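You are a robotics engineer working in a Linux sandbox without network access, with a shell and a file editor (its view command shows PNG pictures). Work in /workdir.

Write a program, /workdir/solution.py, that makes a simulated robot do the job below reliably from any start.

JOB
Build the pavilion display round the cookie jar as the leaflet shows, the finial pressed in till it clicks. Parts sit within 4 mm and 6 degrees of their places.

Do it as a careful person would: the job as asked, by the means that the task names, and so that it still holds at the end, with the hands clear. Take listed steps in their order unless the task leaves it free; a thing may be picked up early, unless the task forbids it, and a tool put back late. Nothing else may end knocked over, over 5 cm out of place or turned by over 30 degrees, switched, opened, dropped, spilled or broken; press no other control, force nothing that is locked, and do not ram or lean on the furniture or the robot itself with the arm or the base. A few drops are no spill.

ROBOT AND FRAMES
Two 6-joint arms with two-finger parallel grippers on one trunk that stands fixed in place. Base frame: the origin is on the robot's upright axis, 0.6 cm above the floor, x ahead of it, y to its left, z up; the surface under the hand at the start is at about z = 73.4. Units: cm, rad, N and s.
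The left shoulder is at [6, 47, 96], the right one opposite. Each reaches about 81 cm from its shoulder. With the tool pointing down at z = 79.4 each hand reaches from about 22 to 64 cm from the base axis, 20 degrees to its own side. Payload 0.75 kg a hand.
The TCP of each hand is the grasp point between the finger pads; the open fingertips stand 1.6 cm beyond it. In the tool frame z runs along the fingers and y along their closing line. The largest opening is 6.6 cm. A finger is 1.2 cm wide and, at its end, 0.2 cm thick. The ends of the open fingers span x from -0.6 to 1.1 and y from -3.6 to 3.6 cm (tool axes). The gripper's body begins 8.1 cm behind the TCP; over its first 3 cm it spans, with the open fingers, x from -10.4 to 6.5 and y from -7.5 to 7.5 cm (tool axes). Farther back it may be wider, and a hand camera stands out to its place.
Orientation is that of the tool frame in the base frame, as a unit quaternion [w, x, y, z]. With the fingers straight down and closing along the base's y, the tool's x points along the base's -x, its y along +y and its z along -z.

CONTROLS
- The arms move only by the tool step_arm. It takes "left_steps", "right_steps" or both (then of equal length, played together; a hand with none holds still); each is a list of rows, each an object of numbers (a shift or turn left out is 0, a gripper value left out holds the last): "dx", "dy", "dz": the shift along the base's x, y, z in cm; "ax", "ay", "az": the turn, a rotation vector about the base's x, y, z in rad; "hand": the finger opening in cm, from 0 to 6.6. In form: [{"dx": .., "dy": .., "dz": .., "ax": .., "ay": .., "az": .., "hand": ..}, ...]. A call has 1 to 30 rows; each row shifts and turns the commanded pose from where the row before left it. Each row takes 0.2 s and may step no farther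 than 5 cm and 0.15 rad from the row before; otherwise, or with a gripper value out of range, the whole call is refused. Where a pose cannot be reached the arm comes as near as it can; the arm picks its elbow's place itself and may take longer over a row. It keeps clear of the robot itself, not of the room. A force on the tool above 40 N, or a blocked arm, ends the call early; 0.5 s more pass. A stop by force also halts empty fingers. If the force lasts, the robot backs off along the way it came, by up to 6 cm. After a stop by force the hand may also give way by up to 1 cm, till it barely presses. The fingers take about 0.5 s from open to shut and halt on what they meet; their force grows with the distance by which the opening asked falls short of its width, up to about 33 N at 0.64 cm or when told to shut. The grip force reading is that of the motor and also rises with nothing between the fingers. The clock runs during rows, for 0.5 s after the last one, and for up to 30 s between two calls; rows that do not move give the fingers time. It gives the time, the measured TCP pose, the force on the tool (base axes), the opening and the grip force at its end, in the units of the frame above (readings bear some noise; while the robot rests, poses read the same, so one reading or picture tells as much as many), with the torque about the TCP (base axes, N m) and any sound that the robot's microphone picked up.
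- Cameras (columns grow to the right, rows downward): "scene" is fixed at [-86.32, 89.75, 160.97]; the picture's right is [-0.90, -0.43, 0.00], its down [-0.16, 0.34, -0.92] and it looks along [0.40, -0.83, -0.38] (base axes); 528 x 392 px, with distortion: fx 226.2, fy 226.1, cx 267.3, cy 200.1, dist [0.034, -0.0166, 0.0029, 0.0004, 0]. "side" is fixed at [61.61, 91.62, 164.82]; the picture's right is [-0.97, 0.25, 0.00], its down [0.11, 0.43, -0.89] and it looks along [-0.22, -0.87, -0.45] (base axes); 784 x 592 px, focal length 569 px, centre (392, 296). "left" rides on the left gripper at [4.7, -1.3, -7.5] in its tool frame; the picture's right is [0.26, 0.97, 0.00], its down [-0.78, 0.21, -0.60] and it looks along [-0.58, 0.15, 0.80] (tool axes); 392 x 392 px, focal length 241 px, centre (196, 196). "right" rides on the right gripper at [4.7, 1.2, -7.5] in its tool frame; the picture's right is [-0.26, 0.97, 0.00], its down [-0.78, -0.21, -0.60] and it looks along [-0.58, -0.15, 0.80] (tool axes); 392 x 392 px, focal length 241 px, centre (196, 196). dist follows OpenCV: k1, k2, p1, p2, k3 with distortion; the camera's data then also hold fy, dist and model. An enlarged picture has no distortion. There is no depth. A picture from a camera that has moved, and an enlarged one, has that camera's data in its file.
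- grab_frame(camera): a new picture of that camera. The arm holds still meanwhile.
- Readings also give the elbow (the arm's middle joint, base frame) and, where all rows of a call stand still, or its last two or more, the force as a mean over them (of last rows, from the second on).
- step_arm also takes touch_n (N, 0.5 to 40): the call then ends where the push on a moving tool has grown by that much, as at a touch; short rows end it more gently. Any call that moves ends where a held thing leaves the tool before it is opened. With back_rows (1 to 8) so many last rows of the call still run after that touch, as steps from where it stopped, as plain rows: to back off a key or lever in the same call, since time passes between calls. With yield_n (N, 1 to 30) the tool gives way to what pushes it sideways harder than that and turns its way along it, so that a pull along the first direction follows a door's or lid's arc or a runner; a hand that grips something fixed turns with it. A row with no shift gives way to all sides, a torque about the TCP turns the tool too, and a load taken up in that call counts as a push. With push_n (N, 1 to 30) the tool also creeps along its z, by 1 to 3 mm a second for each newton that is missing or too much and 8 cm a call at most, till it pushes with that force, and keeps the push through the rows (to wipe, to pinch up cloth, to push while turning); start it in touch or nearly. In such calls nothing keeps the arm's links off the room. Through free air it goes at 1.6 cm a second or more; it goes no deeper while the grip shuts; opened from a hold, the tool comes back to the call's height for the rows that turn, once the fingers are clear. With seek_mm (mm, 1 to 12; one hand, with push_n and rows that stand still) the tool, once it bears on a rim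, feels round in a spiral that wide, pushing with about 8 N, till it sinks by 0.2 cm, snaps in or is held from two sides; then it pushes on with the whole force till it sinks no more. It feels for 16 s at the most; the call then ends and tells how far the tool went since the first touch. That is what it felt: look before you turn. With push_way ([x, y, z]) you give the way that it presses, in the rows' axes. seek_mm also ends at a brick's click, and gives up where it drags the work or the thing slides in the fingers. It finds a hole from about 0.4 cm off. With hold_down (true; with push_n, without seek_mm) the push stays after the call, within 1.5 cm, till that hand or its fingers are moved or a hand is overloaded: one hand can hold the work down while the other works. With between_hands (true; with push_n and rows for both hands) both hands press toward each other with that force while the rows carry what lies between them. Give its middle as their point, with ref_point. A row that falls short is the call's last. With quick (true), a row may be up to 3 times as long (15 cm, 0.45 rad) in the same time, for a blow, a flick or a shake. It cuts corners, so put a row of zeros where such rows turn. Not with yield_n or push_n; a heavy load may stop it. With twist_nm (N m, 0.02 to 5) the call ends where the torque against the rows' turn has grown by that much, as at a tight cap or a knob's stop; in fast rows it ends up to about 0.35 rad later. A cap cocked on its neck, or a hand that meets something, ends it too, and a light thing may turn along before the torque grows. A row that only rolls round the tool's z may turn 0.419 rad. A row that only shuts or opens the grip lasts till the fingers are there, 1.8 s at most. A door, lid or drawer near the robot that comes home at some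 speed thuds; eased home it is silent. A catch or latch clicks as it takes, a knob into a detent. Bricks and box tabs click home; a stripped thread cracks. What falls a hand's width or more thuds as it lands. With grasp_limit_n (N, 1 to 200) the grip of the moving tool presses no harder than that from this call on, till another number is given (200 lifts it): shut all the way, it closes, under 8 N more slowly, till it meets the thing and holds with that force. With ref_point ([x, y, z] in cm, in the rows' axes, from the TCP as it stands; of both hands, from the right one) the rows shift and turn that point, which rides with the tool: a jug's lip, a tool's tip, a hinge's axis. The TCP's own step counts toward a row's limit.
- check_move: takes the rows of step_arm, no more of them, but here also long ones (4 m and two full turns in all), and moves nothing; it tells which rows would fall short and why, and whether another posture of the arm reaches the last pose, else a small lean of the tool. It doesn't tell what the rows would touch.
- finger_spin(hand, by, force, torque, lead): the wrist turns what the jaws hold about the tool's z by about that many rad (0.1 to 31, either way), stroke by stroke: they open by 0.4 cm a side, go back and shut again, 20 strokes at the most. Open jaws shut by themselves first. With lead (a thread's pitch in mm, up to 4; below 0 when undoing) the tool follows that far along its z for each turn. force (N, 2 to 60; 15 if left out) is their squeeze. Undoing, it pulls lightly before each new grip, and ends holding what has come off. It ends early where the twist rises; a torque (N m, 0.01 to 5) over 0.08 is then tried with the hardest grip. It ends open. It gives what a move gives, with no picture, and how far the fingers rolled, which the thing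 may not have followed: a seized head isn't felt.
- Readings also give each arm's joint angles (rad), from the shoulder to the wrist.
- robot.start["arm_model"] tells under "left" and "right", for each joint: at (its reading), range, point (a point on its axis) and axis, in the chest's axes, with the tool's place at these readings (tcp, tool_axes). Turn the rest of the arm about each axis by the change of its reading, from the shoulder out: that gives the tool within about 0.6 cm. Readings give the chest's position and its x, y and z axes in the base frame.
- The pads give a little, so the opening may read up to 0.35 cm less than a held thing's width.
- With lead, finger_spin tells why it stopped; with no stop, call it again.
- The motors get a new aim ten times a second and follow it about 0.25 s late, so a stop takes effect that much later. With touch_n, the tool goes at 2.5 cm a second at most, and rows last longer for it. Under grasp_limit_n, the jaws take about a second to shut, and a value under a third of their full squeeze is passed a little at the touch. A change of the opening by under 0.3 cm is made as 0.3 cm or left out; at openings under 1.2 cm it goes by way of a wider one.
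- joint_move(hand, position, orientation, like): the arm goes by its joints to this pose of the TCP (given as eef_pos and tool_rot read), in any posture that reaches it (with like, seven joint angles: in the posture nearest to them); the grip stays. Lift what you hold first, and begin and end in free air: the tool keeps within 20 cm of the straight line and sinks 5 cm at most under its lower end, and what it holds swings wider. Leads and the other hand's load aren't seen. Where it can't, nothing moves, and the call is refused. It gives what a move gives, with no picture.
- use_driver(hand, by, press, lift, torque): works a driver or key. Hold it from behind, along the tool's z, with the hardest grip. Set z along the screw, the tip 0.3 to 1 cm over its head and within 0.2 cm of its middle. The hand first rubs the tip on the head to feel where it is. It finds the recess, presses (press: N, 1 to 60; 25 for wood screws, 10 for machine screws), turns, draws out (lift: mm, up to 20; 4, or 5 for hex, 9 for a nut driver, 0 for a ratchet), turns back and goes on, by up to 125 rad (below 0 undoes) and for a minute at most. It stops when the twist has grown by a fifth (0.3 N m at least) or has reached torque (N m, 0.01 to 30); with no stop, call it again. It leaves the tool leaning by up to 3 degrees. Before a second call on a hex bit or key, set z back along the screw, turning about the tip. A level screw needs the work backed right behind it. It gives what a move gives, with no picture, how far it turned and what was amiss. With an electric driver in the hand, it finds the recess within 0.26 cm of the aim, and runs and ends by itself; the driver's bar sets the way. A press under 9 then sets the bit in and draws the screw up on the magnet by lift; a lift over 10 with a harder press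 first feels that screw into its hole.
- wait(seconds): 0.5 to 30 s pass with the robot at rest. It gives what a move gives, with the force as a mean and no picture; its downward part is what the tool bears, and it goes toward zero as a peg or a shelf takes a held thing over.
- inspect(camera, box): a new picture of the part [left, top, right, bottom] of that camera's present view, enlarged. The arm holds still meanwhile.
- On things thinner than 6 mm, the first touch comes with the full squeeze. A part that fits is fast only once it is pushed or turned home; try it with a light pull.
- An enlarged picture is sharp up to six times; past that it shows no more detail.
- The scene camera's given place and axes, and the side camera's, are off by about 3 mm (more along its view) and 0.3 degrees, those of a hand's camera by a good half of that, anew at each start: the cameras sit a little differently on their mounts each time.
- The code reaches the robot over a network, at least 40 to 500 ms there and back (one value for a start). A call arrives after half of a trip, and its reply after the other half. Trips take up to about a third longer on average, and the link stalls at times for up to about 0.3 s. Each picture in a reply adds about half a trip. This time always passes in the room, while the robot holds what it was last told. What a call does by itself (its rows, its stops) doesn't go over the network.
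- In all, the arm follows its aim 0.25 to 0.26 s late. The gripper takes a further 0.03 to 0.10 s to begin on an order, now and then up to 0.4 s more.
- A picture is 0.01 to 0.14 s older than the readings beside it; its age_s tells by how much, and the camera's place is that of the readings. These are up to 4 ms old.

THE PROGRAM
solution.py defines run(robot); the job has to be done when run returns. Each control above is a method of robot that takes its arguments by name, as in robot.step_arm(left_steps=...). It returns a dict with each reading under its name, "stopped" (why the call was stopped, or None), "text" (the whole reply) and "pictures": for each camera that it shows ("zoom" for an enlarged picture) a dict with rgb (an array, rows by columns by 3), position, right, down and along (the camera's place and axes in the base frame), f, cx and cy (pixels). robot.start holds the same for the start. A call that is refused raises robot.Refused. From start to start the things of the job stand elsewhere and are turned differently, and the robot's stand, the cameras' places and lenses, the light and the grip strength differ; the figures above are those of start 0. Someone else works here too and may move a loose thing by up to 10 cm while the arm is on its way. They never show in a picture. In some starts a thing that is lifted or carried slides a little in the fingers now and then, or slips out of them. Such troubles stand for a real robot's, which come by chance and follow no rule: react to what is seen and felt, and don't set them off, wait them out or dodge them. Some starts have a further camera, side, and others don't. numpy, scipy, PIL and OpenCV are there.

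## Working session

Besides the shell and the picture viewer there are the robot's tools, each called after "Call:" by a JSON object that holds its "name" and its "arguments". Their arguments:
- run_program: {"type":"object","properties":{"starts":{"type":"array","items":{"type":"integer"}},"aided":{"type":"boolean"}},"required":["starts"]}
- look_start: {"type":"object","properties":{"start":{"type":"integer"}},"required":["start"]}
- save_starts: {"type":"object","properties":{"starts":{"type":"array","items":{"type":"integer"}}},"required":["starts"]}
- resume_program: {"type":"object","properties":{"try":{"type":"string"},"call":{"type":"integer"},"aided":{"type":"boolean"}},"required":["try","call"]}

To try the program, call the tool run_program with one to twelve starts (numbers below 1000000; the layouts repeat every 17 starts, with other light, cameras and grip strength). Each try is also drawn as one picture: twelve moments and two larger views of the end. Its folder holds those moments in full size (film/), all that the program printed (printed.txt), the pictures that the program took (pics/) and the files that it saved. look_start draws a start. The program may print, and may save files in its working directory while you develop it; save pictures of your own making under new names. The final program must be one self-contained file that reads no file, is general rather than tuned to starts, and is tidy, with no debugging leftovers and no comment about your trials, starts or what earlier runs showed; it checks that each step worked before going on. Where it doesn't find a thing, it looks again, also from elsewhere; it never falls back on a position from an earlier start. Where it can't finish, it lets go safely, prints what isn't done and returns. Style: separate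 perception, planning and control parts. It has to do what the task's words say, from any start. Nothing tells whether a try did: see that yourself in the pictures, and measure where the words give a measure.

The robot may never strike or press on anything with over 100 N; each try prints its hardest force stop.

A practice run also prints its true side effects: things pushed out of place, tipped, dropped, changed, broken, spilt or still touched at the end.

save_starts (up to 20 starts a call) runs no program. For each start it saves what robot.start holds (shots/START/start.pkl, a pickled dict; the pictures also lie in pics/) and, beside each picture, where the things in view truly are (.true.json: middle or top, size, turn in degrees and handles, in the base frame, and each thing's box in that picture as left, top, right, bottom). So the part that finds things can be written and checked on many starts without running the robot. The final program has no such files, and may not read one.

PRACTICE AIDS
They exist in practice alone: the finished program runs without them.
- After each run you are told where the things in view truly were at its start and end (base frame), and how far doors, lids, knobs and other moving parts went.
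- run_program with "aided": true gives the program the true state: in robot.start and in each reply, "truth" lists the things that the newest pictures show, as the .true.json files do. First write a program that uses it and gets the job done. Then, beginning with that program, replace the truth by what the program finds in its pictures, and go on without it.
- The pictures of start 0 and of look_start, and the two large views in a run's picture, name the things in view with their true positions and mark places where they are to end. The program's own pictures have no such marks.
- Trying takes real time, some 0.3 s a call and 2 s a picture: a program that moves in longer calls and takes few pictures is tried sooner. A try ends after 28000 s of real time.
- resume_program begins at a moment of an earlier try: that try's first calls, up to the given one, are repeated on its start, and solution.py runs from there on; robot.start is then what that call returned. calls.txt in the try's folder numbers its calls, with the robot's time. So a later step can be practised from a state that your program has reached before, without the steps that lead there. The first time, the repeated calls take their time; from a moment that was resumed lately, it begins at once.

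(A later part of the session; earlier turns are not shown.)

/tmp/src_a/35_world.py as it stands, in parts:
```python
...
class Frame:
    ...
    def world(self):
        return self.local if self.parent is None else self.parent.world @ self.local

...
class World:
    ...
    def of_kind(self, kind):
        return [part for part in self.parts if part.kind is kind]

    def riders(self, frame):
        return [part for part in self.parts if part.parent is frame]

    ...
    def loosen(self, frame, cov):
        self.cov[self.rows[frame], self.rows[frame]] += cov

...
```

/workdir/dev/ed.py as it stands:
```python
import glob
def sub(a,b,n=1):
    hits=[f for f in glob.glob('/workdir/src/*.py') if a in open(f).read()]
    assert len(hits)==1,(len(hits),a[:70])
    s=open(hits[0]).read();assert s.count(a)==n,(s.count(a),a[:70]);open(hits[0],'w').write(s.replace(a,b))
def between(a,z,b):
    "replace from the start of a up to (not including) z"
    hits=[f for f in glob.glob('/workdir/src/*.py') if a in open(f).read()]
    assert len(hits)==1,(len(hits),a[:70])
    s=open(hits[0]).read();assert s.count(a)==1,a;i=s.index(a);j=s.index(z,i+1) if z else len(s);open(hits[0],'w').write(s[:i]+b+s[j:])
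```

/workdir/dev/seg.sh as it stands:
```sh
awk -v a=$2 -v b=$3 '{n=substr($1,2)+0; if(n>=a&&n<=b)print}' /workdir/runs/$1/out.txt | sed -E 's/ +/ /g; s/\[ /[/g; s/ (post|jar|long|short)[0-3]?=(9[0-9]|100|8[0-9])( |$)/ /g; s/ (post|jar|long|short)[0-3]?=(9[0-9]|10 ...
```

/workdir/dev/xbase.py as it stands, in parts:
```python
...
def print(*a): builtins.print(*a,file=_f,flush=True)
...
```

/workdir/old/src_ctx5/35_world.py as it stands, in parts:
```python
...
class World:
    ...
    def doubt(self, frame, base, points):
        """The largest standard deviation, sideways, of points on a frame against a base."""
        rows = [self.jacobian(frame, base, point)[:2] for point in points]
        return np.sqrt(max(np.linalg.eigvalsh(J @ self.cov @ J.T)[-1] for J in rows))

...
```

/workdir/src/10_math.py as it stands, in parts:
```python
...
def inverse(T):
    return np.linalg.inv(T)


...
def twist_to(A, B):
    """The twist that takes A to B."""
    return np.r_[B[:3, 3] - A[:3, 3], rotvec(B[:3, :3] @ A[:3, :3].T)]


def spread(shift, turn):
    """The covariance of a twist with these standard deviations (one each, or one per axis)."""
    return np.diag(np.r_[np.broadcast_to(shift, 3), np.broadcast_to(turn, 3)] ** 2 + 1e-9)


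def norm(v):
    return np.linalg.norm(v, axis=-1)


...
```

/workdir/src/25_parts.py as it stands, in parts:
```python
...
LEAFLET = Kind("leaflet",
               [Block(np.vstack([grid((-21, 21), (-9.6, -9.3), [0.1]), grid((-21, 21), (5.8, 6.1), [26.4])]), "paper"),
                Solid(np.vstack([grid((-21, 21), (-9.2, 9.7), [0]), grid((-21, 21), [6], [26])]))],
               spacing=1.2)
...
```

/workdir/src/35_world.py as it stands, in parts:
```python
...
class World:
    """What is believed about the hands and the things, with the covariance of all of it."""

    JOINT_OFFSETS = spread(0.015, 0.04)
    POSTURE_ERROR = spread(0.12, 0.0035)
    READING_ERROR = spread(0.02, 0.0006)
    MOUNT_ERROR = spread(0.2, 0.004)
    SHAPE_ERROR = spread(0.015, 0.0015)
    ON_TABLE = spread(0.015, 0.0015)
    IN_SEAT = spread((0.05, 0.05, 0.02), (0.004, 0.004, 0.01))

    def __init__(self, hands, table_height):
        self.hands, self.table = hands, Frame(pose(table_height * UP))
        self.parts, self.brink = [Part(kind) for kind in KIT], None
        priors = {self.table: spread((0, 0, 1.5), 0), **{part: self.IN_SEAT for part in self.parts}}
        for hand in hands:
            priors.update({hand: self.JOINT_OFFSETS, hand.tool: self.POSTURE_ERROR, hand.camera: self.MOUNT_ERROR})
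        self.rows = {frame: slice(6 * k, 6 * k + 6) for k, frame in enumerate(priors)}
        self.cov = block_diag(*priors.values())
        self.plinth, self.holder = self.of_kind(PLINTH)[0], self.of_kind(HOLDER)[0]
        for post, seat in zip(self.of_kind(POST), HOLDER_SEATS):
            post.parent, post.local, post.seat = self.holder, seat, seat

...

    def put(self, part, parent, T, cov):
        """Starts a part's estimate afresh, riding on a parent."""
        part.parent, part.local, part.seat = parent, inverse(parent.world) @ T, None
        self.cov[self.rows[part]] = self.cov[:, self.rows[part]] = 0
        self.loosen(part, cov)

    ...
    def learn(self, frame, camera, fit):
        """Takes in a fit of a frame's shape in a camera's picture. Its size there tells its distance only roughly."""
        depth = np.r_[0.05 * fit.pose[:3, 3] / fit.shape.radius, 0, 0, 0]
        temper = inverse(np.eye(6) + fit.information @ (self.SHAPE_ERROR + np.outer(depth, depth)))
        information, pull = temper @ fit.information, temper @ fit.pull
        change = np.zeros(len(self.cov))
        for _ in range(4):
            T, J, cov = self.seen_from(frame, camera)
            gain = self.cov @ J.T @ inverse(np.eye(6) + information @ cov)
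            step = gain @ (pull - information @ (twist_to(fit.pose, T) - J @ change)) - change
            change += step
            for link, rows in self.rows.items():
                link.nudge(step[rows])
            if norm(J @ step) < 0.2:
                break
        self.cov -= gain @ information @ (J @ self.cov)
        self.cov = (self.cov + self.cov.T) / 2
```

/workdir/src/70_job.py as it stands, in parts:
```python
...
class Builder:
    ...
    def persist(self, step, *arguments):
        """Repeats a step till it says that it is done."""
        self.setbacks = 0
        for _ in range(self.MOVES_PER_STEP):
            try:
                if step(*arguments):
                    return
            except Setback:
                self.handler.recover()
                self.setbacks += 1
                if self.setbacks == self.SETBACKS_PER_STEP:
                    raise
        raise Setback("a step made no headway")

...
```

View /tmp/m.png

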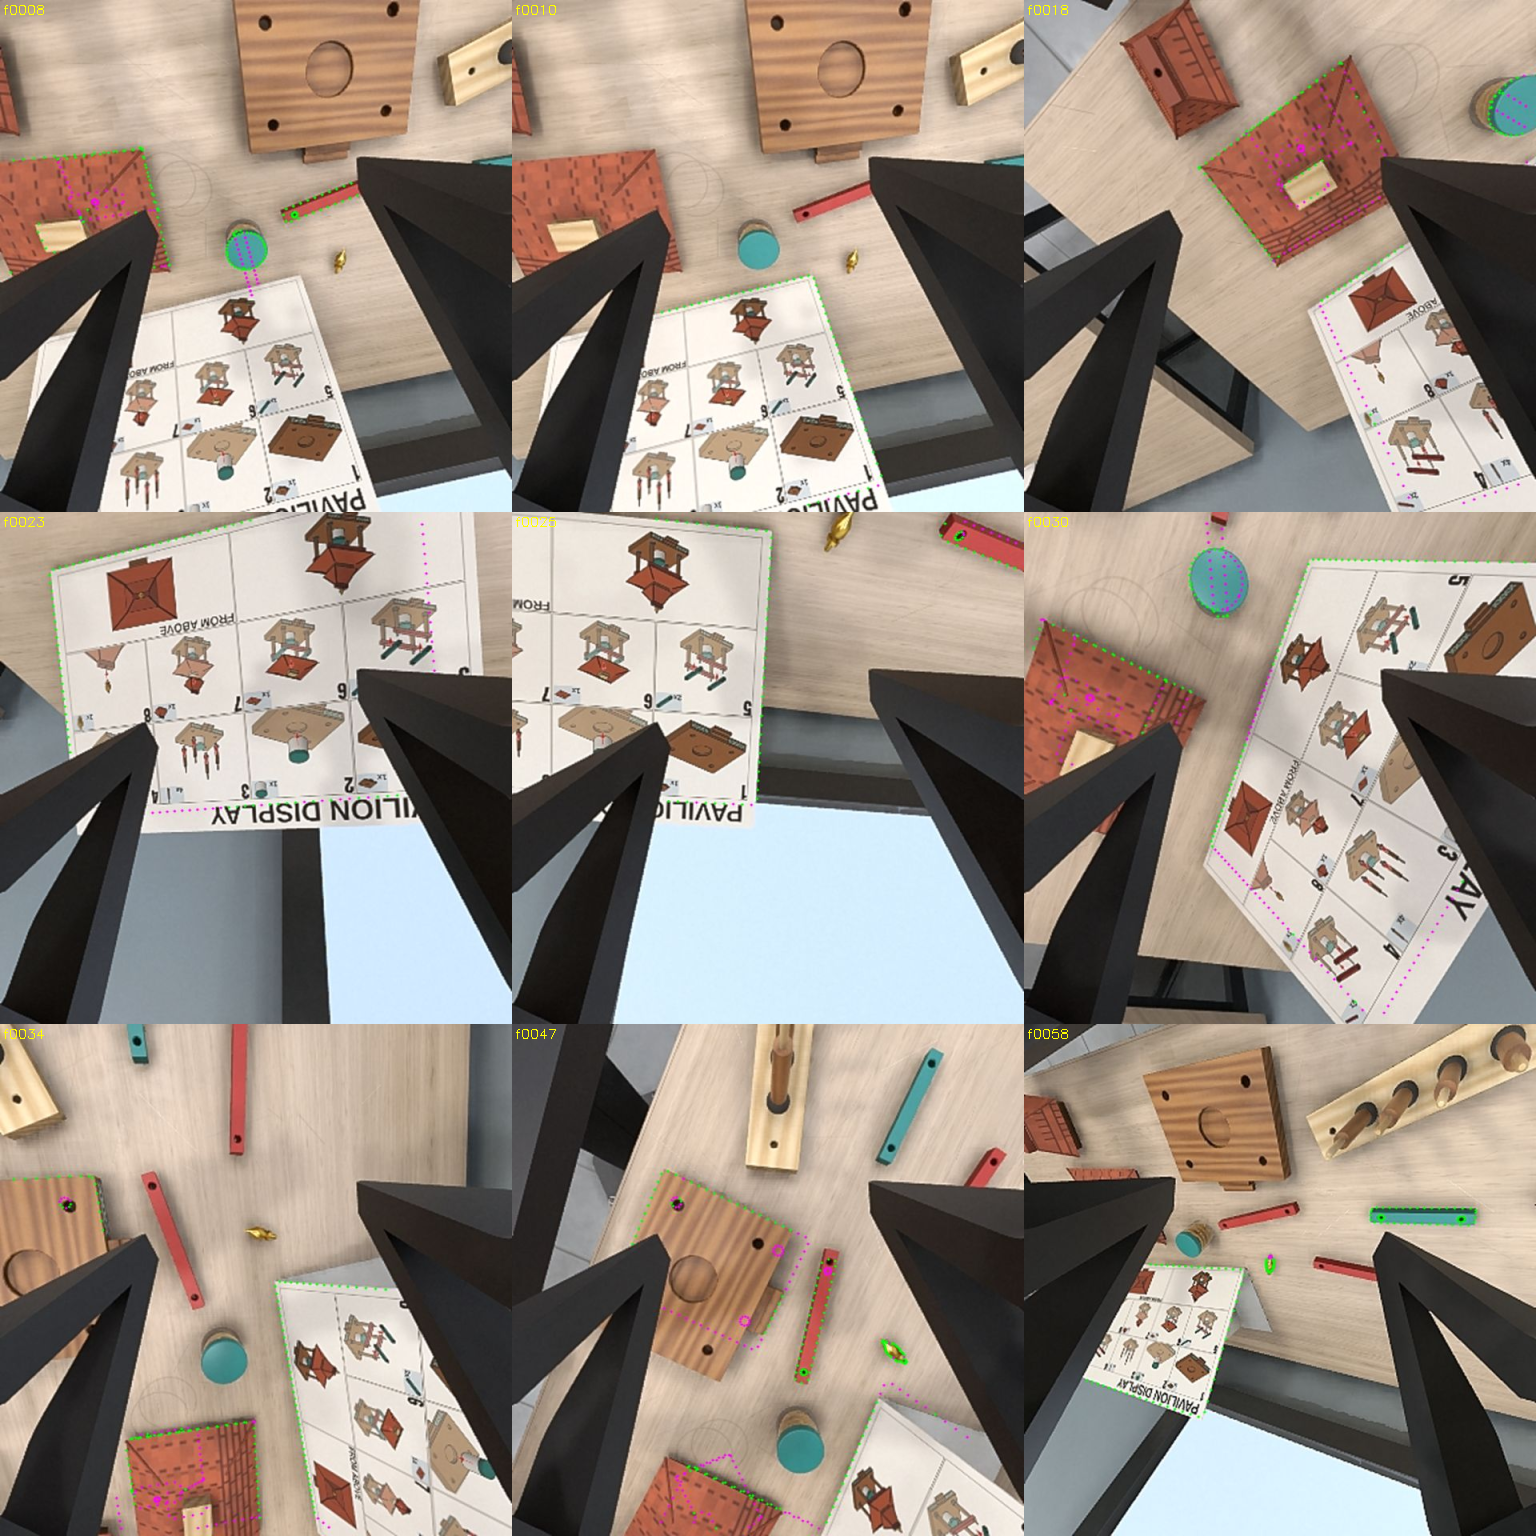

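```bash
cd /workdir/dev; cat sv.py; rm -rf /tmp/src_old; cp -r ../src /tmp/src_old; cat > /tmp/e.py <<'E'
from ed import *
sub("""    SHAPE_ERROR = spread(0.015, 0.0015)
""","""    LEVEL_ERROR = spread((0, 0, 1.5), 0)
    SHAPE_ERROR = spread(0.015, 0.0015)
    # The leaflet's printed lines may pass for its edges, so a fit of it counts for little.
    LEAFLET_ERROR = spread(2.5, 0.04)
""")
sub("self.table: spread((0, 0, 1.5), 0),","self.table: self.LEVEL_ERROR,")
sub("""        temper = inverse(np.eye(6) + fit.information @ (self.SHAPE_ERROR + np.outer(depth, depth)))
""","""        error = self.LEAFLET_ERROR if fit.shape is LEAFLET else self.SHAPE_ERROR + np.outer(depth, depth)
        temper = inverse(np.eye(6) + fit.information @ error)
""")
sub("""    def put(self, part, parent, T, cov):""",'''    def doubt(self, share):
        """Gives the table's level and the joints' offsets back a share of their first uncertainty."""
        self.loosen(self.table, share ** 2 * self.LEVEL_ERROR)
        for hand in self.hands:
            self.loosen(hand, share ** 2 * self.JOINT_OFFSETS)

    def put(self, part, parent, T, cov):''')
sub("""                self.setbacks += 1
""","""                self.setbacks += 1
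                self.world.doubt(0.07 * self.setbacks)
""")
E
PYTHONPATH=. python /tmp/e.py
```

```text
from rp import *
def errs(world,truth):
    o=[];E=[]
    for p in world.parts:
        if p.kind is POST: continue
        if not p.known: o.append(p.kind.name+' LOST');continue
        c=[true_pose(t) for t in truth if kind_of(t) is p.kind]
        if not c: continue
        T=min(c,key=lambda T:norm(T[:3,3]-p.world[:3,3]));T=p.kind.nearest_copy(T,p.world);E.append((p,twist_to(T,p.world)))
    m=np.median([e[:2] for p,e in E],0)
    for p,e in E:
        if p.kind is not LEAFLET and (norm(e[:2]-m)>.9 or norm(e[3:])>.12): o.append(f"{p.kind.name} BAD {norm(e[:2]-m):.1f}/{np.degrees(norm(e[3:])):.0f}")
    return '; '.join(o)
F=[];_l=World.learn
def learn(s,f,c,fit): F.append(fit);_l(s,f,c,fit)
World.learn=learn
_t=Vision.track
def tr(s,p,pic):
    r=_t(s,p,pic)
    if r is False: L.append(f'!{p.kind.name[:6]}')
    return r
Vision.track=tr
_s=Vision.spot
def sp(s,p,pic):
    r=_s(s,p,pic)
    if r and p.kind in TOLD_BY_HOLES: L.append(f'{i}{p.kind.name[:2].upper()}{F[-1].support*100:.0f}h{F[-1].holes:.0f}')
    return r
Vision.spot=sp
Z=[];A=[];_b=Vision._best_fit;_i=Fit.__init__
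def ini(s,*a): _i(s,*a);A.append(s)
Fit.__init__=ini
def bf(s,p,G,pic,o):
    A.clear();r=_b(s,p,G,pic,o)
    if os.environ.get('K','#') in p.kind.name and r.support>.72:
        print(' ',i,round(pic.f),[f'{x.support:.2f}/{x.sought}/h{x.holes:.0f}/s{x.strength:.2f}'+'*'*(x is r) for x in A]);Z.append(draw(pic,[r],1))
    return r
Vision._best_fit=bf
for name in sys.argv[1:]:
    R=Run(name);end=int([l for l in open(R.dir+'/out.txt') if 'SURVEYED' in l][0].split(']')[0][1:]);ns=[n for n in sorted(R.files) if n<=end]
    world=new_world(R.start);L=[];t=time.time();groups=[]
    for n in ns:
        d=dict(R.snaps[n]['cam'],rgb=cv2.imread(R.files[n])[...,::-1],n=n,h=R.snaps[n]['hand'],q=[h.readings for h in R.world(n).hands])
        if groups and np.allclose(groups[-1][0]['q'],d['q']): groups[-1].append(d)
        else: groups.append([d])
    class Rb:
        start=R.start
        def grab_frame(s,camera): return {'pictures':{camera:g[0]}}
        def inspect(s,camera,box):
            e=g[0];k=392/(box[2]-box[0]);o=dict(f=e['f']*k,cx=(e['cx']-box[0])*k,cy=(e['cy']-box[1])*k,rgb=np.zeros((392,392,3),np.uint8))
            for z in sorted(g,key=lambda z:z['f']):
                s=o['f']/z['f'];cv2.warpAffine(np.ascontiguousarray(z['rgb']),np.array([[s,0,o['cx']-.5-s*(z['cx']-.5)],[0,s,o['cy']-.5-s*(z['cy']-.5)]]),(392,392),o['rgb'],cv2.INTER_CUBIC,cv2.BORDER_TRANSPARENT)
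            return {'pictures':{'zoom':o}}
    v=Vision(Rb(),world)
    for i,g in enumerate(groups):
        for h,q in zip(world.hands,g[0]['q']): world.move(h,q)
        v.review(v.shoot(world.hands[g[0]['h']=='right']))
    print(name,*L,'=>',errs(world,R.start['truth']+sum([R.snaps[n]['truth'] for n in ns],[])),flush=True)
if Z: tile(Z[:6],3,'/tmp/m.png')
```

```bash
cd /workdir/dev; python - <<'E'
s=open('sv.py').read()
a=s.index("    print(name,*L")
s=s[:a]+'''    W=R.world(max(R.files));lf=world.of_kind(LEAFLET)[0];LF=W.of_kind(LEAFLET)[0]
    e=twist_to(LF.world,lf.world) if lf.known and LF.known else np.full(6,np.nan)
    if world.holder.known and W.holder.known and norm(world.holder.middle-W.holder.middle)<2: e[:3]-=world.holder.middle-W.holder.middle
    print(name,f'{world.level-W.level:.2f} {len(world.riders(None))} {norm(e[:2]):.2f} {np.degrees(e[5]):.1f} {np.degrees(max(np.abs(a.offsets-b.offsets).max() for a,b in zip(world.hands,W.hands))):.2f} {time.time()-t:.0f}',*[l for l in L if l[0]=='!'],flush=True)
'''
open('sv2.py','w').write(s)
E
R=$(ls ../runs | grep -E '^02[234]' | grep -v 1020); (SRC=/tmp/src_old timeout 560 python sv2.py $R > /tmp/a.txt 2>&1 & timeout 560 python sv2.py $R > /tmp/b.txt 2>&1; wait); paste /tmp/a.txt <(cut -d' ' -f2- /tmp/b.txt) | column -t -s$'\t' 2>/dev/null || paste /tmp/a.txt <(cut -d' ' -f2- /tmp/b.txt)
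```

```text
022_start1014 -0.02 0 0.20 0.0 0.21 7	0.15 2 0.43 -0.0 0.17 10
022_start1021 -0.09 0 0.16 -0.2 0.28 6	-0.04 0 0.35 0.1 0.30 6
022_start1024 0.00 0 0.22 -0.2 0.68 7	0.06 0 0.16 -0.2 0.61 7
022_start1025 0.03 0 0.10 -0.1 0.50 7	0.04 0 0.17 -0.1 0.35 8
022_start1026 0.21 0 0.09 -0.1 0.32 9	0.17 0 0.21 -0.1 0.20 9
022_start1027 0.13 0 0.20 -0.2 0.45 9	0.05 0 0.22 0.3 0.15 8
022_start1028 0.11 1 0.17 0.2 0.41 9	0.08 1 0.56 0.2 0.59 9
022_start1029 0.09 0 0.08 -0.2 0.57 9	-0.05 0 0.20 -0.4 0.45 9
022_start1030 -0.01 0 0.23 -0.2 0.75 7 !post	-0.03 0 0.25 0.1 0.68 6 !post
022_start1032 0.08 0 0.15 -0.1 0.47 9	0.20 0 0.21 -0.2 0.62 9
022_start1036 0.06 0 0.20 0.1 0.30 11	0.17 0 0.38 -0.0 0.28 11
023_start1025 0.01 1 0.08 -0.2 0.38 9	-0.00 1 0.31 -0.1 0.20 9
023_start2001 -0.00 0 0.21 -0.3 0.73 8	0.10 0 0.21 -0.1 0.69 10
023_start2002 -0.37 2 27.79 -171.2 4.58 17 !leafle !short  !finial	0.03 0 0.50 0.5 0.39 8
023_start2003 0.21 0 0.18 -0.4 0.75 8	0.23 0 0.41 -0.4 0.62 7
023_start2004 0.10 0 0.21 -0.0 0.81 7	0.10 0 0.20 0.1 0.72 7
023_start2005 -0.05 0 0.20 0.1 0.30 9	0.04 0 0.44 0.1 0.23 9
023_start2007 0.01 0 0.02 -0.1 0.33 7	0.04 0 0.21 0.1 0.24 7
023_start2008 -0.01 0 0.18 0.2 0.26 8	0.08 0 0.30 0.1 0.38 7
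023_start2009 0.12 0 0.04 -0.1 0.54 6	0.15 0 0.27 0.2 0.34 6
023_start2010 -0.01 0 0.22 -0.1 0.77 6	0.04 0 0.14 -0.1 0.68 6
023_start2012 0.11 0 0.04 -0.1 0.38 6	0.10 0 0.14 -0.0 0.20 6
023_start2013 -0.04 0 0.13 0.1 0.12 10	-0.04 0 0.23 0.3 0.28 10
024_start183849 -0.01 0 0.05 -0.1 0.78 7	0.17 0 0.22 -0.1 0.26 7
024_start296657 0.20 0 0.14 -0.1 0.57 8	0.03 0 0.13 0.1 0.44 9
024_start357419 0.04 0 0.06 -0.1 0.48 7	0.15 0 0.20 -0.2 0.20 7
024_start358249 0.08 0 0.18 -0.1 0.37 7 !leafle	0.18 0 0.40 -0.0 0.45 8 !leafle
024_start466680 0.11 0 0.21 -0.2 0.65 8	0.00 0 0.02 0.4 0.38 8
024_start469122 0.02 0 0.16 -0.0 0.42 9	-0.06 0 0.03 0.2 0.25 8
024_start517846 0.09 0 0.10 -0.2 0.70 8	0.09 0 0.30 -0.2 0.73 9
024_start562509 1.43 1 12.55 -175.7 2.35 14 !leafle	0.27 1 0.52 0.0 0.31 9
024_start649510 0.16 0 0.15 0.3 0.28 8	0.16 0 0.26 -0.2 0.28 8
024_start692378 -0.03 0 0.13 0.1 0.37 7	0.03 0 0.41 0.2 0.32 6
024_start724258 -0.00 0 0.18 -0.2 0.45 9	-0.06 0 0.09 0.2 0.20 7
024_start895640 0.02 0 0.17 -0.1 0.54 7	0.17 0 0.25 -0.0 0.62 7
```

```bash
cd /workdir/dev; K=beam python sv.py 022_start1014 | cut -c1-250; SRC=/tmp/src_old python sv.py 022_start1014 | cut -c1-250; sh seg.sh 022_start1014 0 60 260 | grep see
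```

```text
  0 241 ['0.98/32/h0/s2.62', '0.98/32/h0/s2.62', '0.91/52/h15/s2.10', '0.91/52/h15/s2.10*', '0.75/32/h0/s1.93', '0.75/32/h0/s1.93', '0.51/52/h0/s1.35', '0.51/52/h0/s1.35']
  0 1016 ['1.00/118/h0/s2.33', '1.00/118/h0/s2.33', '1.00/138/h10/s2.39*', '1.00/138/h10/s2.39', '0.67/128/h0/s1.56', '0.67/128/h0/s1.56', '0.65/136/h-10/s1.52', '0.65/136/h-10/s1.52']
  0 241 ['0.99/21/h10/s2.40*', '0.99/21/h10/s2.40', '0.00/11/h0/s0.00', '0.00/11/h0/s0.00']
  0 1211 ['1.00/62/h5/s2.22*', '1.00/62/h5/s2.22', '1.00/52/h0/s2.09', '1.00/52/h0/s2.09']
  0 241 ['0.95/25/h0/s2.03', '0.95/25/h0/s2.03', '1.00/41/h14/s2.42*', '1.00/41/h14/s2.42', '0.64/21/h0/s1.56', '0.64/21/h0/s1.56', '0.54/33/h-1/s1.07', '0.54/33/h-1/s1.07']
  0 732 ['0.90/72/h0/s1.79', '0.90/72/h0/s1.79', '0.92/93/h10/s1.96*', '0.92/93/h10/s1.96', '0.54/57/h0/s1.29', '0.54/57/h0/s1.29', '0.57/85/h-9/s1.02', '0.57/85/h-9/s1.02']
  0 241 ['0.92/28/h9/s2.18*', '0.92/28/h9/s2.18', '0.83/25/h3/s2.01', '0.83/25/h3/s2.01']
  0 1211 ['1.00/64/h5/s2.71*', '1.00/64/h5/s2.71', '0.89/61/h-3/s2.39', '0.89/61/h-3/s2.39']
  6 241 ['1.00/22/h0/s2.71', '1.00/22/h0/s2.71', '0.99/33/h9/s2.58*', '0.99/33/h9/s2.58', '1.00/19/h0/s2.72', '1.00/19/h0/s2.72']
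  6 900 ['1.00/90/h0/s2.65', '1.00/90/h0/s2.65', '1.00/100/h5/s2.60*', '1.00/100/h5/s2.60', '0.97/72/h0/s2.45', '0.97/72/h0/s2.45']
022_start1014 0LO100h10 0SH92h10 0SH100h5 6LO100h5 => post holder LOST; finial LOST
022_start1014 0LO100h10 0SH93h10 0SH100h5 6PO93h6 6LO100h5 => finial BAD 1.8/91
[12] see #8SPOT:plinth100/172(-0.4,-1.1,0.1) #8SPOT:leafle100/40 #8nospot:wide11/19 #8nospot:steep61/43
[14] see #8nospot:holder88/120 #8SPOT:long0100/138(-0.3,0.6,0.1)
[19] see #8nospot:long187/21 #8SPOT:short093/93(-0.4,0.0,0.1) #8SPOT:short1100/64(-0.6,0.5,0.1) #8SPOT:jar99/52(-0.2,-0.0,0.0) #8nospot:finial33/28
[23] see #21r plinth=100w/0.25(-0.3,-1.0,0.1) leafle=100w/0.37 long0=100/0.16(-0.0,0.1,-0.2) #21SPOT:wide99/203(0.1,0.1,-0.2) #21SPOT:steep99/189(0.3,0.2,-0.2)
[25] see #25r leafle=98w/0.28(0.0,0.2,-0.0) long0=100w/0.15(-0.3,0.6,-0.1)
[27] see #27r leafle=96w/0.19 long0=100w short1=100w
[29] see #29r plinth=99w/0.20(-0.3,-0.7,-0.2) leafle=97w/0.37(0.1,0.4,-0.3) wide=96w long0=100w
[32] see #32r plinth=89w/0.16(-0.2,-0.8,-0.2) leafle=97w/0.19 wide=93w/0.28(-0.0,0.4,-0.3) long0=98w short1=100w
[37] see #34r plinth=94w leafle=100/0.16 wide=100w long0=100w #34SPOT:holder93/416(-0.4,0.4,-0.2) #34SPOT:long1100/99(-0.4,0.5,-0.2) #34SPOT:finial100/49(-0.5,0.5,-0.2)
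[40] see #40l plinth=88w/1.66(-0.1,-1.0,-0.1) leafle=94/0.22 wide=93w/0.16(-0.0,0.3,-0.2) holder=88w/0.25(-0.3,0.3,-0.2) post3=90 long0=84w long1=97w short1=93w
[42] see #42l plinth=80w/0.22(-0.1,-1.0,-0.2) holder=87w post0=77 long1=96w finial=80w/0.15(-0.1,0.4,-0.2)
[44] see #44l holder=93w/0.36(-0.2,0.3,-0.2) long1=94w short1=97w finial=75w
[46] see #46l long1=96w finial=89w
[48] see #48l long1=100w/0.21(-0.1,0.3,-0.2) finial=74w
[51] see #51r plinth=100w/0.18(-0.1,-1.0,-0.2) leafle=100/0.40 wide=95w/0.22(-0.1,0.1,-0.4) jar=100w
[55] see #55r plinth=100w jar=100w
```

```bash
cd /workdir/dev; sed 's/r.support>.72/r.support>.3/' sv.py > sv3.py; K=holder python sv3.py 022_start1014 | cut -c1-200
```

```text
  0 241 ['0.78/30/h0/s1.48', '0.92/45/h10/s1.95*', '0.52/33/h0/s0.86', '0.72/18/h0/s1.27']
  0 656 ['0.85/91/h0/s1.81', '0.89/120/h5/s1.82*', '0.69/80/h-5/s1.43', '0.78/57/h0/s1.62']
  6 241 ['0.75/130/h0/s1.70*', '0.69/154/h0/s1.52', '0.60/98/h0/s1.34', '0.71/74/h0/s1.60']
  6 602 ['0.85/311/h0/s1.87*', '0.82/360/h-5/s1.76', '0.75/230/h-5/s1.63', '0.79/189/h0/s1.74']
  7 241 ['0.62/174/h0/s1.28', '0.54/192/h-0/s1.13', '0.73/181/h-0/s1.53', '0.88/159/h0/s1.74*', '0.73/168/h-0/s1.41', '0.67/139/h0/s1.37', '0.87/162/h0/s1.72', '0.73/183/h-0/s1.51']
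  7 389 ['0.61/259/h0/s1.14', '0.55/286/h-3/s1.03', '0.72/271/h-3/s1.37', '0.80/248/h0/s1.49', '0.63/262/h-2/s1.16', '0.58/232/h0/s1.12', '0.80/247/h0/s1.50*', '0.69/279/h-3/s1.33']
  8 241 ['0.83/131/h0/s1.63*', '0.69/147/h-0/s1.38', '0.76/111/h-0/s1.51', '0.79/87/h0/s1.65']
  8 456 ['0.76/233/h0/s1.31*', '0.69/260/h-4/s1.17', '0.74/191/h-4/s1.27', '0.78/156/h0/s1.37']
  9 241 ['0.98/35/h0/s2.11*', '0.90/35/h0/s1.94', '0.98/35/h0/s2.11', '0.94/38/h0/s2.02']
  9 543 ['0.70/87/h0/s1.43', '0.70/81/h0/s1.45', '0.70/86/h0/s1.43', '0.70/89/h0/s1.43*']
022_start1014 0LO100h10 0SH92h10 0SH100h5 6LO100h5 => post holder LOST; finial LOST
```

View /tmp/m.png

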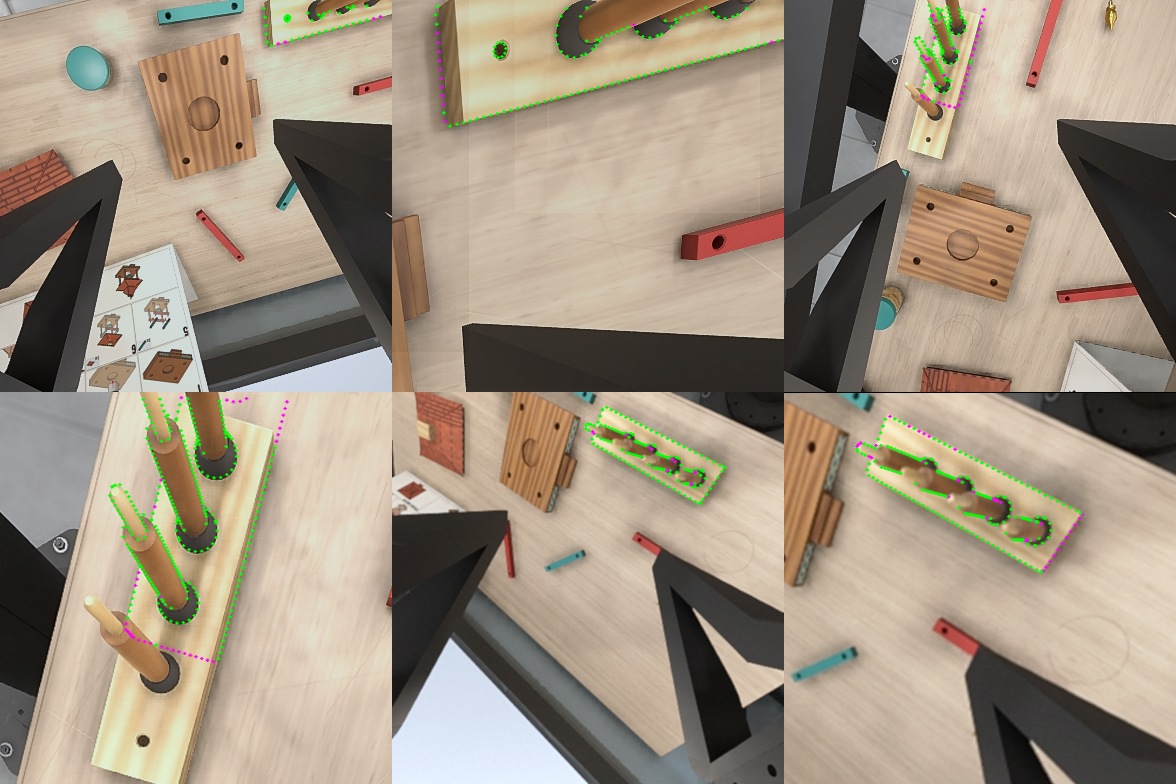

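```bash
cd /workdir; ls; ls dev src; wc -l src/*
```

```text
dev
old
pics
runs
shots
solution.py
src
start0
dev:
G.json
brinks.pkl
build.py
cal.py
cal2.py
calf.py
e1.py
ed.py
kin.py
kin2.py
layouts.py
lib.py
log.py
mont.py
o1.txt
pall.sh
plot.py
pshapes.py
psim.py
reg.py
res.py
res_finial.pkl
res_holder.pkl
res_jar.pkl
res_long beam.pkl
res_plinth.pkl
res_short beam.pkl
res_steep roof.pkl
res_wide roof.pkl
rp.py
rs.py
s1.py
s2.py
seg.sh
skim.sh
stands.py
sv.py
sv2.py
sv3.py
syn.py
t1.py
t10.py
t11.py
t12.py
t13.py
t14.py
t15.py
t16.py
t17.py
t18.py
t19.py
t2.py
t20.py
t21.py
t22.py
t23.py
t24.py
t3.py
t30.py
t4.py
t5.py
t6.py
t7.py
t8.py
t9.py
unused.py
x1.py
x2.py
x3.py
x4.py
x5.py
xbase.py
y1.py
y2.py

src:
10_math.py
20_solids.py
25_parts.py
27_kinematics.py
30_fit.py
35_world.py
40_vision.py
50_space.py
55_moves.py
57_seats.py
60_control.py
65_handling.py
70_job.py
   132 src/10_math.py
   220 src/20_solids.py
   151 src/25_parts.py
    54 src/27_kinematics.py
   203 src/30_fit.py
   207 src/35_world.py
   266 src/40_vision.py
   136 src/50_space.py
   315 src/55_moves.py
   114 src/57_seats.py
   164 src/60_control.py
   306 src/65_handling.py
   122 src/70_job.py
  2390 total
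```

```bash
cd /workdir; cat src/40_vision.py
```

```text
# =============================================================================
# Perception: finding and following the things with the hands' cameras
# =============================================================================

TABLE_HEIGHT = 74.0


def tool_pose(reply, name):
    return pose(reply[name + "_eef_pos"], Rotation.from_quat(np.roll(reply[name + "_tool_rot"], -1)).as_matrix())


def camera_pose(data):
    u, _, v = np.linalg.svd(np.c_[data["right"], data["down"], data["along"]])
    return pose(data["position"], u @ v)


def new_world(start):
    hands = [Hand(name, np.add(start["arm_model"][name]["point"][1], start["chest position"]).round(1),
                  inverse(tool_pose(start, name)) @ camera_pose(start["pictures"][name]))
             for name in ("left", "right")]
    return World(hands, TABLE_HEIGHT)


def some(rows, count):
    return rows[np.random.default_rng(0).permutation(len(rows))[:count]]


def share_shown(picture, shape, T, others):
    points = apply(T, some(shape.skin, 150))
    points = points[picture.contains(picture.project(points), 5)]
    return (~hidden_by(others, points - 0.6 * unit(points), EYE, 0.05)).sum() / 150


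def brink(world, pictures):
    """Points at the table's level that are neither amid the known things nor shown to be bare table."""
    points = grid(np.arange(10, 84, 2), np.arange(-84, 58, 2), [world.level])
    votes = np.zeros(len(points))
    for picture in pictures:
        hand = picture.hand
        camera = forward(hand.shoulder, picture.readings + hand.offsets) @ hand.camera.local
        pixels = picture.project(apply(inverse(camera), points))
        bodies = world.things() + finger_bodies(camera @ inverse(hand.camera.local), WIDEST)
        shown = picture.contains(pixels, 2) & ~hidden_by(bodies, points, camera[:3, 3], 0.15)
        votes += shown * (likeness(picture.sample(pixels[None], 1)[0], "table") - 0.6)
    feet = np.vstack([part.skin for part in world.riders(world.table)])
    edges = ConvexHull(feet[feet[:, 2] < world.level + 1, :2]).equations
    return points[(votes <= 0) & (points[:, :2] @ edges[:, :2].T + edges[:, 2] > 1).any(1)]


class Spotter:
    """Guesses from colours where a thing lies on the table, outside the known bodies."""

    CELL, UNSEEN, FARTHEST = 4, 0.45, 62

    def __init__(self, picture, kind, shape, level, bodies):
        self.picture, self.kind, self.shape, self.level = picture, kind, shape, level
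        self.camera = picture.hand.camera.world
        columns, rows = picture.size // self.CELL
        cells = (grid(range(rows), range(columns))[:, ::-1] + 0.5) * self.CELL
        covered = hidden_by(bodies, 200 * picture.rays(cells), EYE, 0.1).reshape(rows, columns)
        covered = cv2.resize(covered.astype(np.uint8), tuple(picture.size), interpolation=cv2.INTER_NEAREST)
        rgb = cv2.GaussianBlur(picture.rgb, (0, 0), 0.8)
        self.maps = {material: np.pad(np.where(covered, self.UNSEEN, cv2.blur(likeness(rgb, material), (3, 3))),
                                      1, constant_values=self.UNSEEN)
                     for material in set(shape.materials) - {""}}

    def guesses(self):
        """Lists of poses, each list about one spot, the likeliest first."""
        spots = []
        for _, T in sorted((guess for rest in self.kind.rests for guess in self._lying_as(rest)), key=lambda g: -g[0]):
            middle = apply(T, self.shape.middle)
            if not any(norm(middle - spot) < 0.5 * self.shape.radius for spot, _ in spots):
                spots.append((middle, []))
            min(spots, key=lambda spot: norm(middle - spot[0]))[1].extend(self._lookalikes(T))
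        return [poses for _, poses in spots[:3]]

    def _lookalikes(self, T):
        """A pose, also turned end for end about the shape's top, if that is off its middle, and about its middle."""
        corners, middle, poses = apply(T, self.shape.corners), apply(T, self.shape.middle), [T]
        top = corners[corners[:, 2] > corners[:, 2].max() - 0.2].mean(0)
        for pivot in [top, middle] if norm((top - middle)[:2]) > 1 else [middle]:
            poses += [pose(pivot, rot_z(np.pi)) @ shifted(each, -pivot) for each in poses]
        return poses

    def _lying_as(self, rest):
        """Yields the best few scores and poses for one way of lying."""
        shape, rng = self.shape, np.random.default_rng(0)
        shown = ~shape.hides(shape.skin, apply(inverse(rest), 300 * UP), -0.02) & (shape.materials != "")
        shown = some(np.flatnonzero(shown), 80)
        points, materials = apply(rest, shape.skin[shown]), shape.materials[shown]
        colour = max(sorted(set(materials)), key=list(materials).count)
        anchor = points[materials == colour].mean(0)
        points = 0.95 * (points - anchor)
        seeds = some(np.argwhere(self.maps[colour] > 0.6)[:, ::-1] - 1, 2000)
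        rays = self.picture.rays(seeds) @ self.camera[:3, :3].T
        rays *= (self.level + anchor[2] - self.camera[2, 3]) / np.minimum(rays[:, 2:], -1e-3)
        places = self.camera[:3, 3] + rays[norm(rays) < self.FARTHEST + shape.radius / 2][:300]
        tries = np.c_[np.repeat(places, 36, 0), np.tile(around(36), len(places))]
        if self.kind is LEAFLET:
            tries = tries[np.sin(heading(tries - self.camera[:, 3]) - tries[:, 3]) > 0.88]
        scores = self._score(tries, points, materials)
        for _ in range(3):
            if scores.max(initial=0) < 0.5:
                return
            best = tries[np.argmax(scores)]
            for reach in (0.12, 0.06, 0.03, 0.02):
                near = best + reach * rng.standard_normal((200, 4)) * (shape.radius, shape.radius, 0, 1)
                worth = self._score(near, points, materials)
                best = near[np.argsort(-worth)[:8]].mean(0)
            scores[norm((tries - best)[:, :2]) < 0.6 * shape.radius] = 0
            if worth.max() > 0.53:
                yield worth.max(), pose(best[:3], rot_z(best[3])) @ shifted(rest, -anchor)

    def _score(self, tries, points, materials):
        spots = points @ rot_z(-tries[:, 3]) + tries[:, None, :3]
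        pixels = self.picture.project(apply(inverse(self.camera), spots))
        u, v = np.moveaxis(np.clip(np.rint(pixels) + 1, 0, self.picture.size + 1).astype(int), -1, 0)
        return np.hstack([self.maps[m][v[:, materials == m], u[:, materials == m]] for m in set(materials)]).mean(1)


class Vision:
    """Takes pictures, and brings the world up to date with them."""

    SEARCH = spread(0.04, 0.004)
    NUDGED = spread((0.8, 0.8, 0), (0, 0, 0.1))
    SLID = spread((0.6, 0.06, 0.6), (0.012, 0.12, 0.012))
    UNSETTLED = spread(0.2, 0.03)

    def __init__(self, robot, world):
        self.robot, self.world = robot, world
        self.samples = {hand: [] for hand in world.hands}
        self.gains, self.mounted = {}, set()

    def shoot(self, hand):
        data = self.robot.grab_frame(camera=hand.name)["pictures"][hand.name]
        if len(self.samples[hand]) < 6:
            self.samples[hand].append(data["rgb"][::4, ::4].reshape(-1, 3))
            self.gains[hand] = balance(np.vstack(self.samples[hand]))
        self.world.loosen(hand.tool, World.READING_ERROR)
        return Picture(data, hand, self.gains[hand])

    def zoom(self, hand, points, border):
        """An enlarged picture of these points and a border round them, or a plain one if they fill the view."""
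        whole = Picture(self.robot.start["pictures"][hand.name], hand, 1)
        pixels = np.clip(whole.project(apply(inverse(hand.camera.world), points)), 0, whole.size)
        border *= whole.f / norm(points.mean(0) - hand.camera.world[:3, 3])
        side = max(np.ptp(pixels, axis=0).max() + 2 * border, whole.size[0] / 5)
        if side > 0.8 * whole.size.min():
            return self.shoot(hand)
        corner = np.clip((pixels.min(0) + pixels.max(0) - side) / 2, 0, whole.size - side).astype(int)
        reply = self.robot.inspect(camera=hand.name, box=np.r_[corner, corner + int(side)].tolist())
        self.world.loosen(hand.tool, World.READING_ERROR)
        return Picture(reply["pictures"]["zoom"], hand, self.gains[hand])

    def bodies(self, picture, skip=()):
        """The known things and the arms, in the frame of a picture's camera."""
        world, back = self.world, inverse(picture.hand.camera.world)
        bodies = world.things(skip) + picture.hand.bodies()[4:] + world.other(picture.hand).bodies()
        return [(shape, back @ T) for shape, T in bodies]

    def find_fingers(self, picture):
        """Learns from the fingers' outline how the camera sits on its mount."""
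        hand = picture.hand
        start, _, cov = self.world.seen_from(hand.tool, hand.camera)
        fingers = Shape(finger(-1, hand.opening) + finger(1, hand.opening), spacing=5)
        fit = Fit(picture, fingers, start, cov + self.SEARCH, [])
        if fit.support > 0.75:
            self.world.learn(hand.tool, hand.camera, fit)
            self.mounted.add(hand)

    def track(self, part, picture):
        """Fits a part near where it is believed to be: True if there, False if gone, None if unclear."""
        world, camera = self.world, picture.hand.camera
        start, J, cov = world.seen_from(part, camera)
        shape, others = world.shape_of(part), self.bodies(picture, [part, *world.riders(part)])
        shown = share_shown(picture, shape, start, others)
        if not shown:
            return None
        fit = Fit(picture, shape, start, 2 * cov + self.SEARCH, others)
        if fit.sought >= 20 and not isinstance(part.parent, Part):
            own, slack = J[:, world.rows[part]], self.NUDGED if part.parent is world.table else self.SLID
            wider = Fit(picture, shape, start, cov + self.SEARCH + own @ slack @ own.T, others)
            if wider.support > 0.8 and wider.sought > 0.7 * fit.sought and wider.strength > 1.2 * fit.strength:
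                world.loosen(part, slack)
                fit = wider
        if part.kind in TOLD_BY_HOLES and part.parent is world.table and fit.holes < -3:
            return False
        if fit.support >= 0.6:
            world.learn(part, camera, fit)
            return True
        return False if fit.support < 0.45 and fit.sought >= 20 and shown > 0.6 else None

    def watch(self, load, base, pictures):
        """Follows a held part, if any, and a base with all in its seats, if any; gives those that were seen."""
        things = []
        if base:
            self.world.loosen(base, self.NUDGED / 100)
            things += [base, *(part for part in self.world.riders(base) if part.seat is not None)]
        if load:
            self.world.loosen(load, self.SLID / 16)
            things.append(load)
        return {thing for picture in pictures for thing in things if self.track(thing, picture)}

    def spot(self, part, picture):
        """Looks for a lost part in the seats near its hint, then on the table; tells whether it was found."""
        world, shape, others = self.world, self.world.shape_of(part), self.bodies(picture)
        for base, seat in world.empty_seats(part.kind):
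            if part.hint is not None and norm(apply(base.world @ seat, shape.middle) - part.hint) < 8:
                world.put(part, base, base.world @ seat, self.UNSETTLED)
                start, _, cov = world.seen_from(part, picture.hand.camera)
                fit = Fit(picture, shape, start, cov + self.SEARCH, others)
                if fit.support > 0.85 and fit.sought > 30:
                    world.learn(part, picture.hand.camera, fit)
                    return True
        for guesses in Spotter(picture, part.kind, shape, world.level, others).guesses():
            if shape.radius > 3 and self._best_fit(part, guesses, picture, others).support < 0.55:
                continue
            closeup = self.zoom(picture.hand, np.vstack([apply(T, shape.corners) for T in guesses]), 2)
            fit = self._best_fit(part, guesses, closeup, others)
            if fit.support > 0.72:
                if self._beyond_doubt(part.kind, fit, share_shown(closeup, shape, fit.pose, others)):
                    world.learn(part, picture.hand.camera, fit)
                    return True
                world.lose(part)
        part.parent = None
        return False

    @staticmethod
    def _beyond_doubt(kind, fit, shown):
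        """Whether a good fit takes in enough of a thing to tell how it lies."""
        if kind in TOLD_BY_HOLES:
            return fit.holes > 2 and fit.support > 0.8 and shown > 0.45
        if kind is JAR:
            return fit.support > 0.88 and shown > 0.85
        return shown > {LEAFLET: 0.3, FINIAL: 0.6}.get(kind, 0.85)

    def _best_fit(self, part, guesses, picture, others):
        """Puts a part at the guess that fits best, and gives that fit."""
        world, shape, fits = self.world, self.world.shape_of(part), []
        for T in guesses:
            world.put_on_table(part, T, 10, 0.1)
            start, _, cov = world.seen_from(part, picture.hand.camera)
            ray = unit(start[:3, 3])
            sideways = block_diag(np.eye(3) - np.outer(ray, ray), np.zeros((3, 3))) / (0.2 + 0.05 * shape.radius) ** 2
            fits.append(Fit(picture, shape, start, inverse(inverse(cov) + sideways) + self.SEARCH, others))
        fit, T = max(zip(fits, guesses), key=lambda pair: pair[0].merit)
        world.put_on_table(part, T, 10, 1)
        return fit

    def review(self, picture):
        """Checks every thing that the picture should show, and looks for lost ones; gives those that it shows."""
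        if picture.hand not in self.mounted:
            self.find_fingers(picture)
        seen = set()
        for part in self.world.parts:
            there = self.track(part, picture) if part.known else None
            if there:
                seen.add(part)
            elif there is False and part.parent is self.world.table:
                self.world.lose(part)
        for part in self.world.parts:
            if part.parent is None and self.spot(part, picture):
                seen.add(part)
        return seen
```

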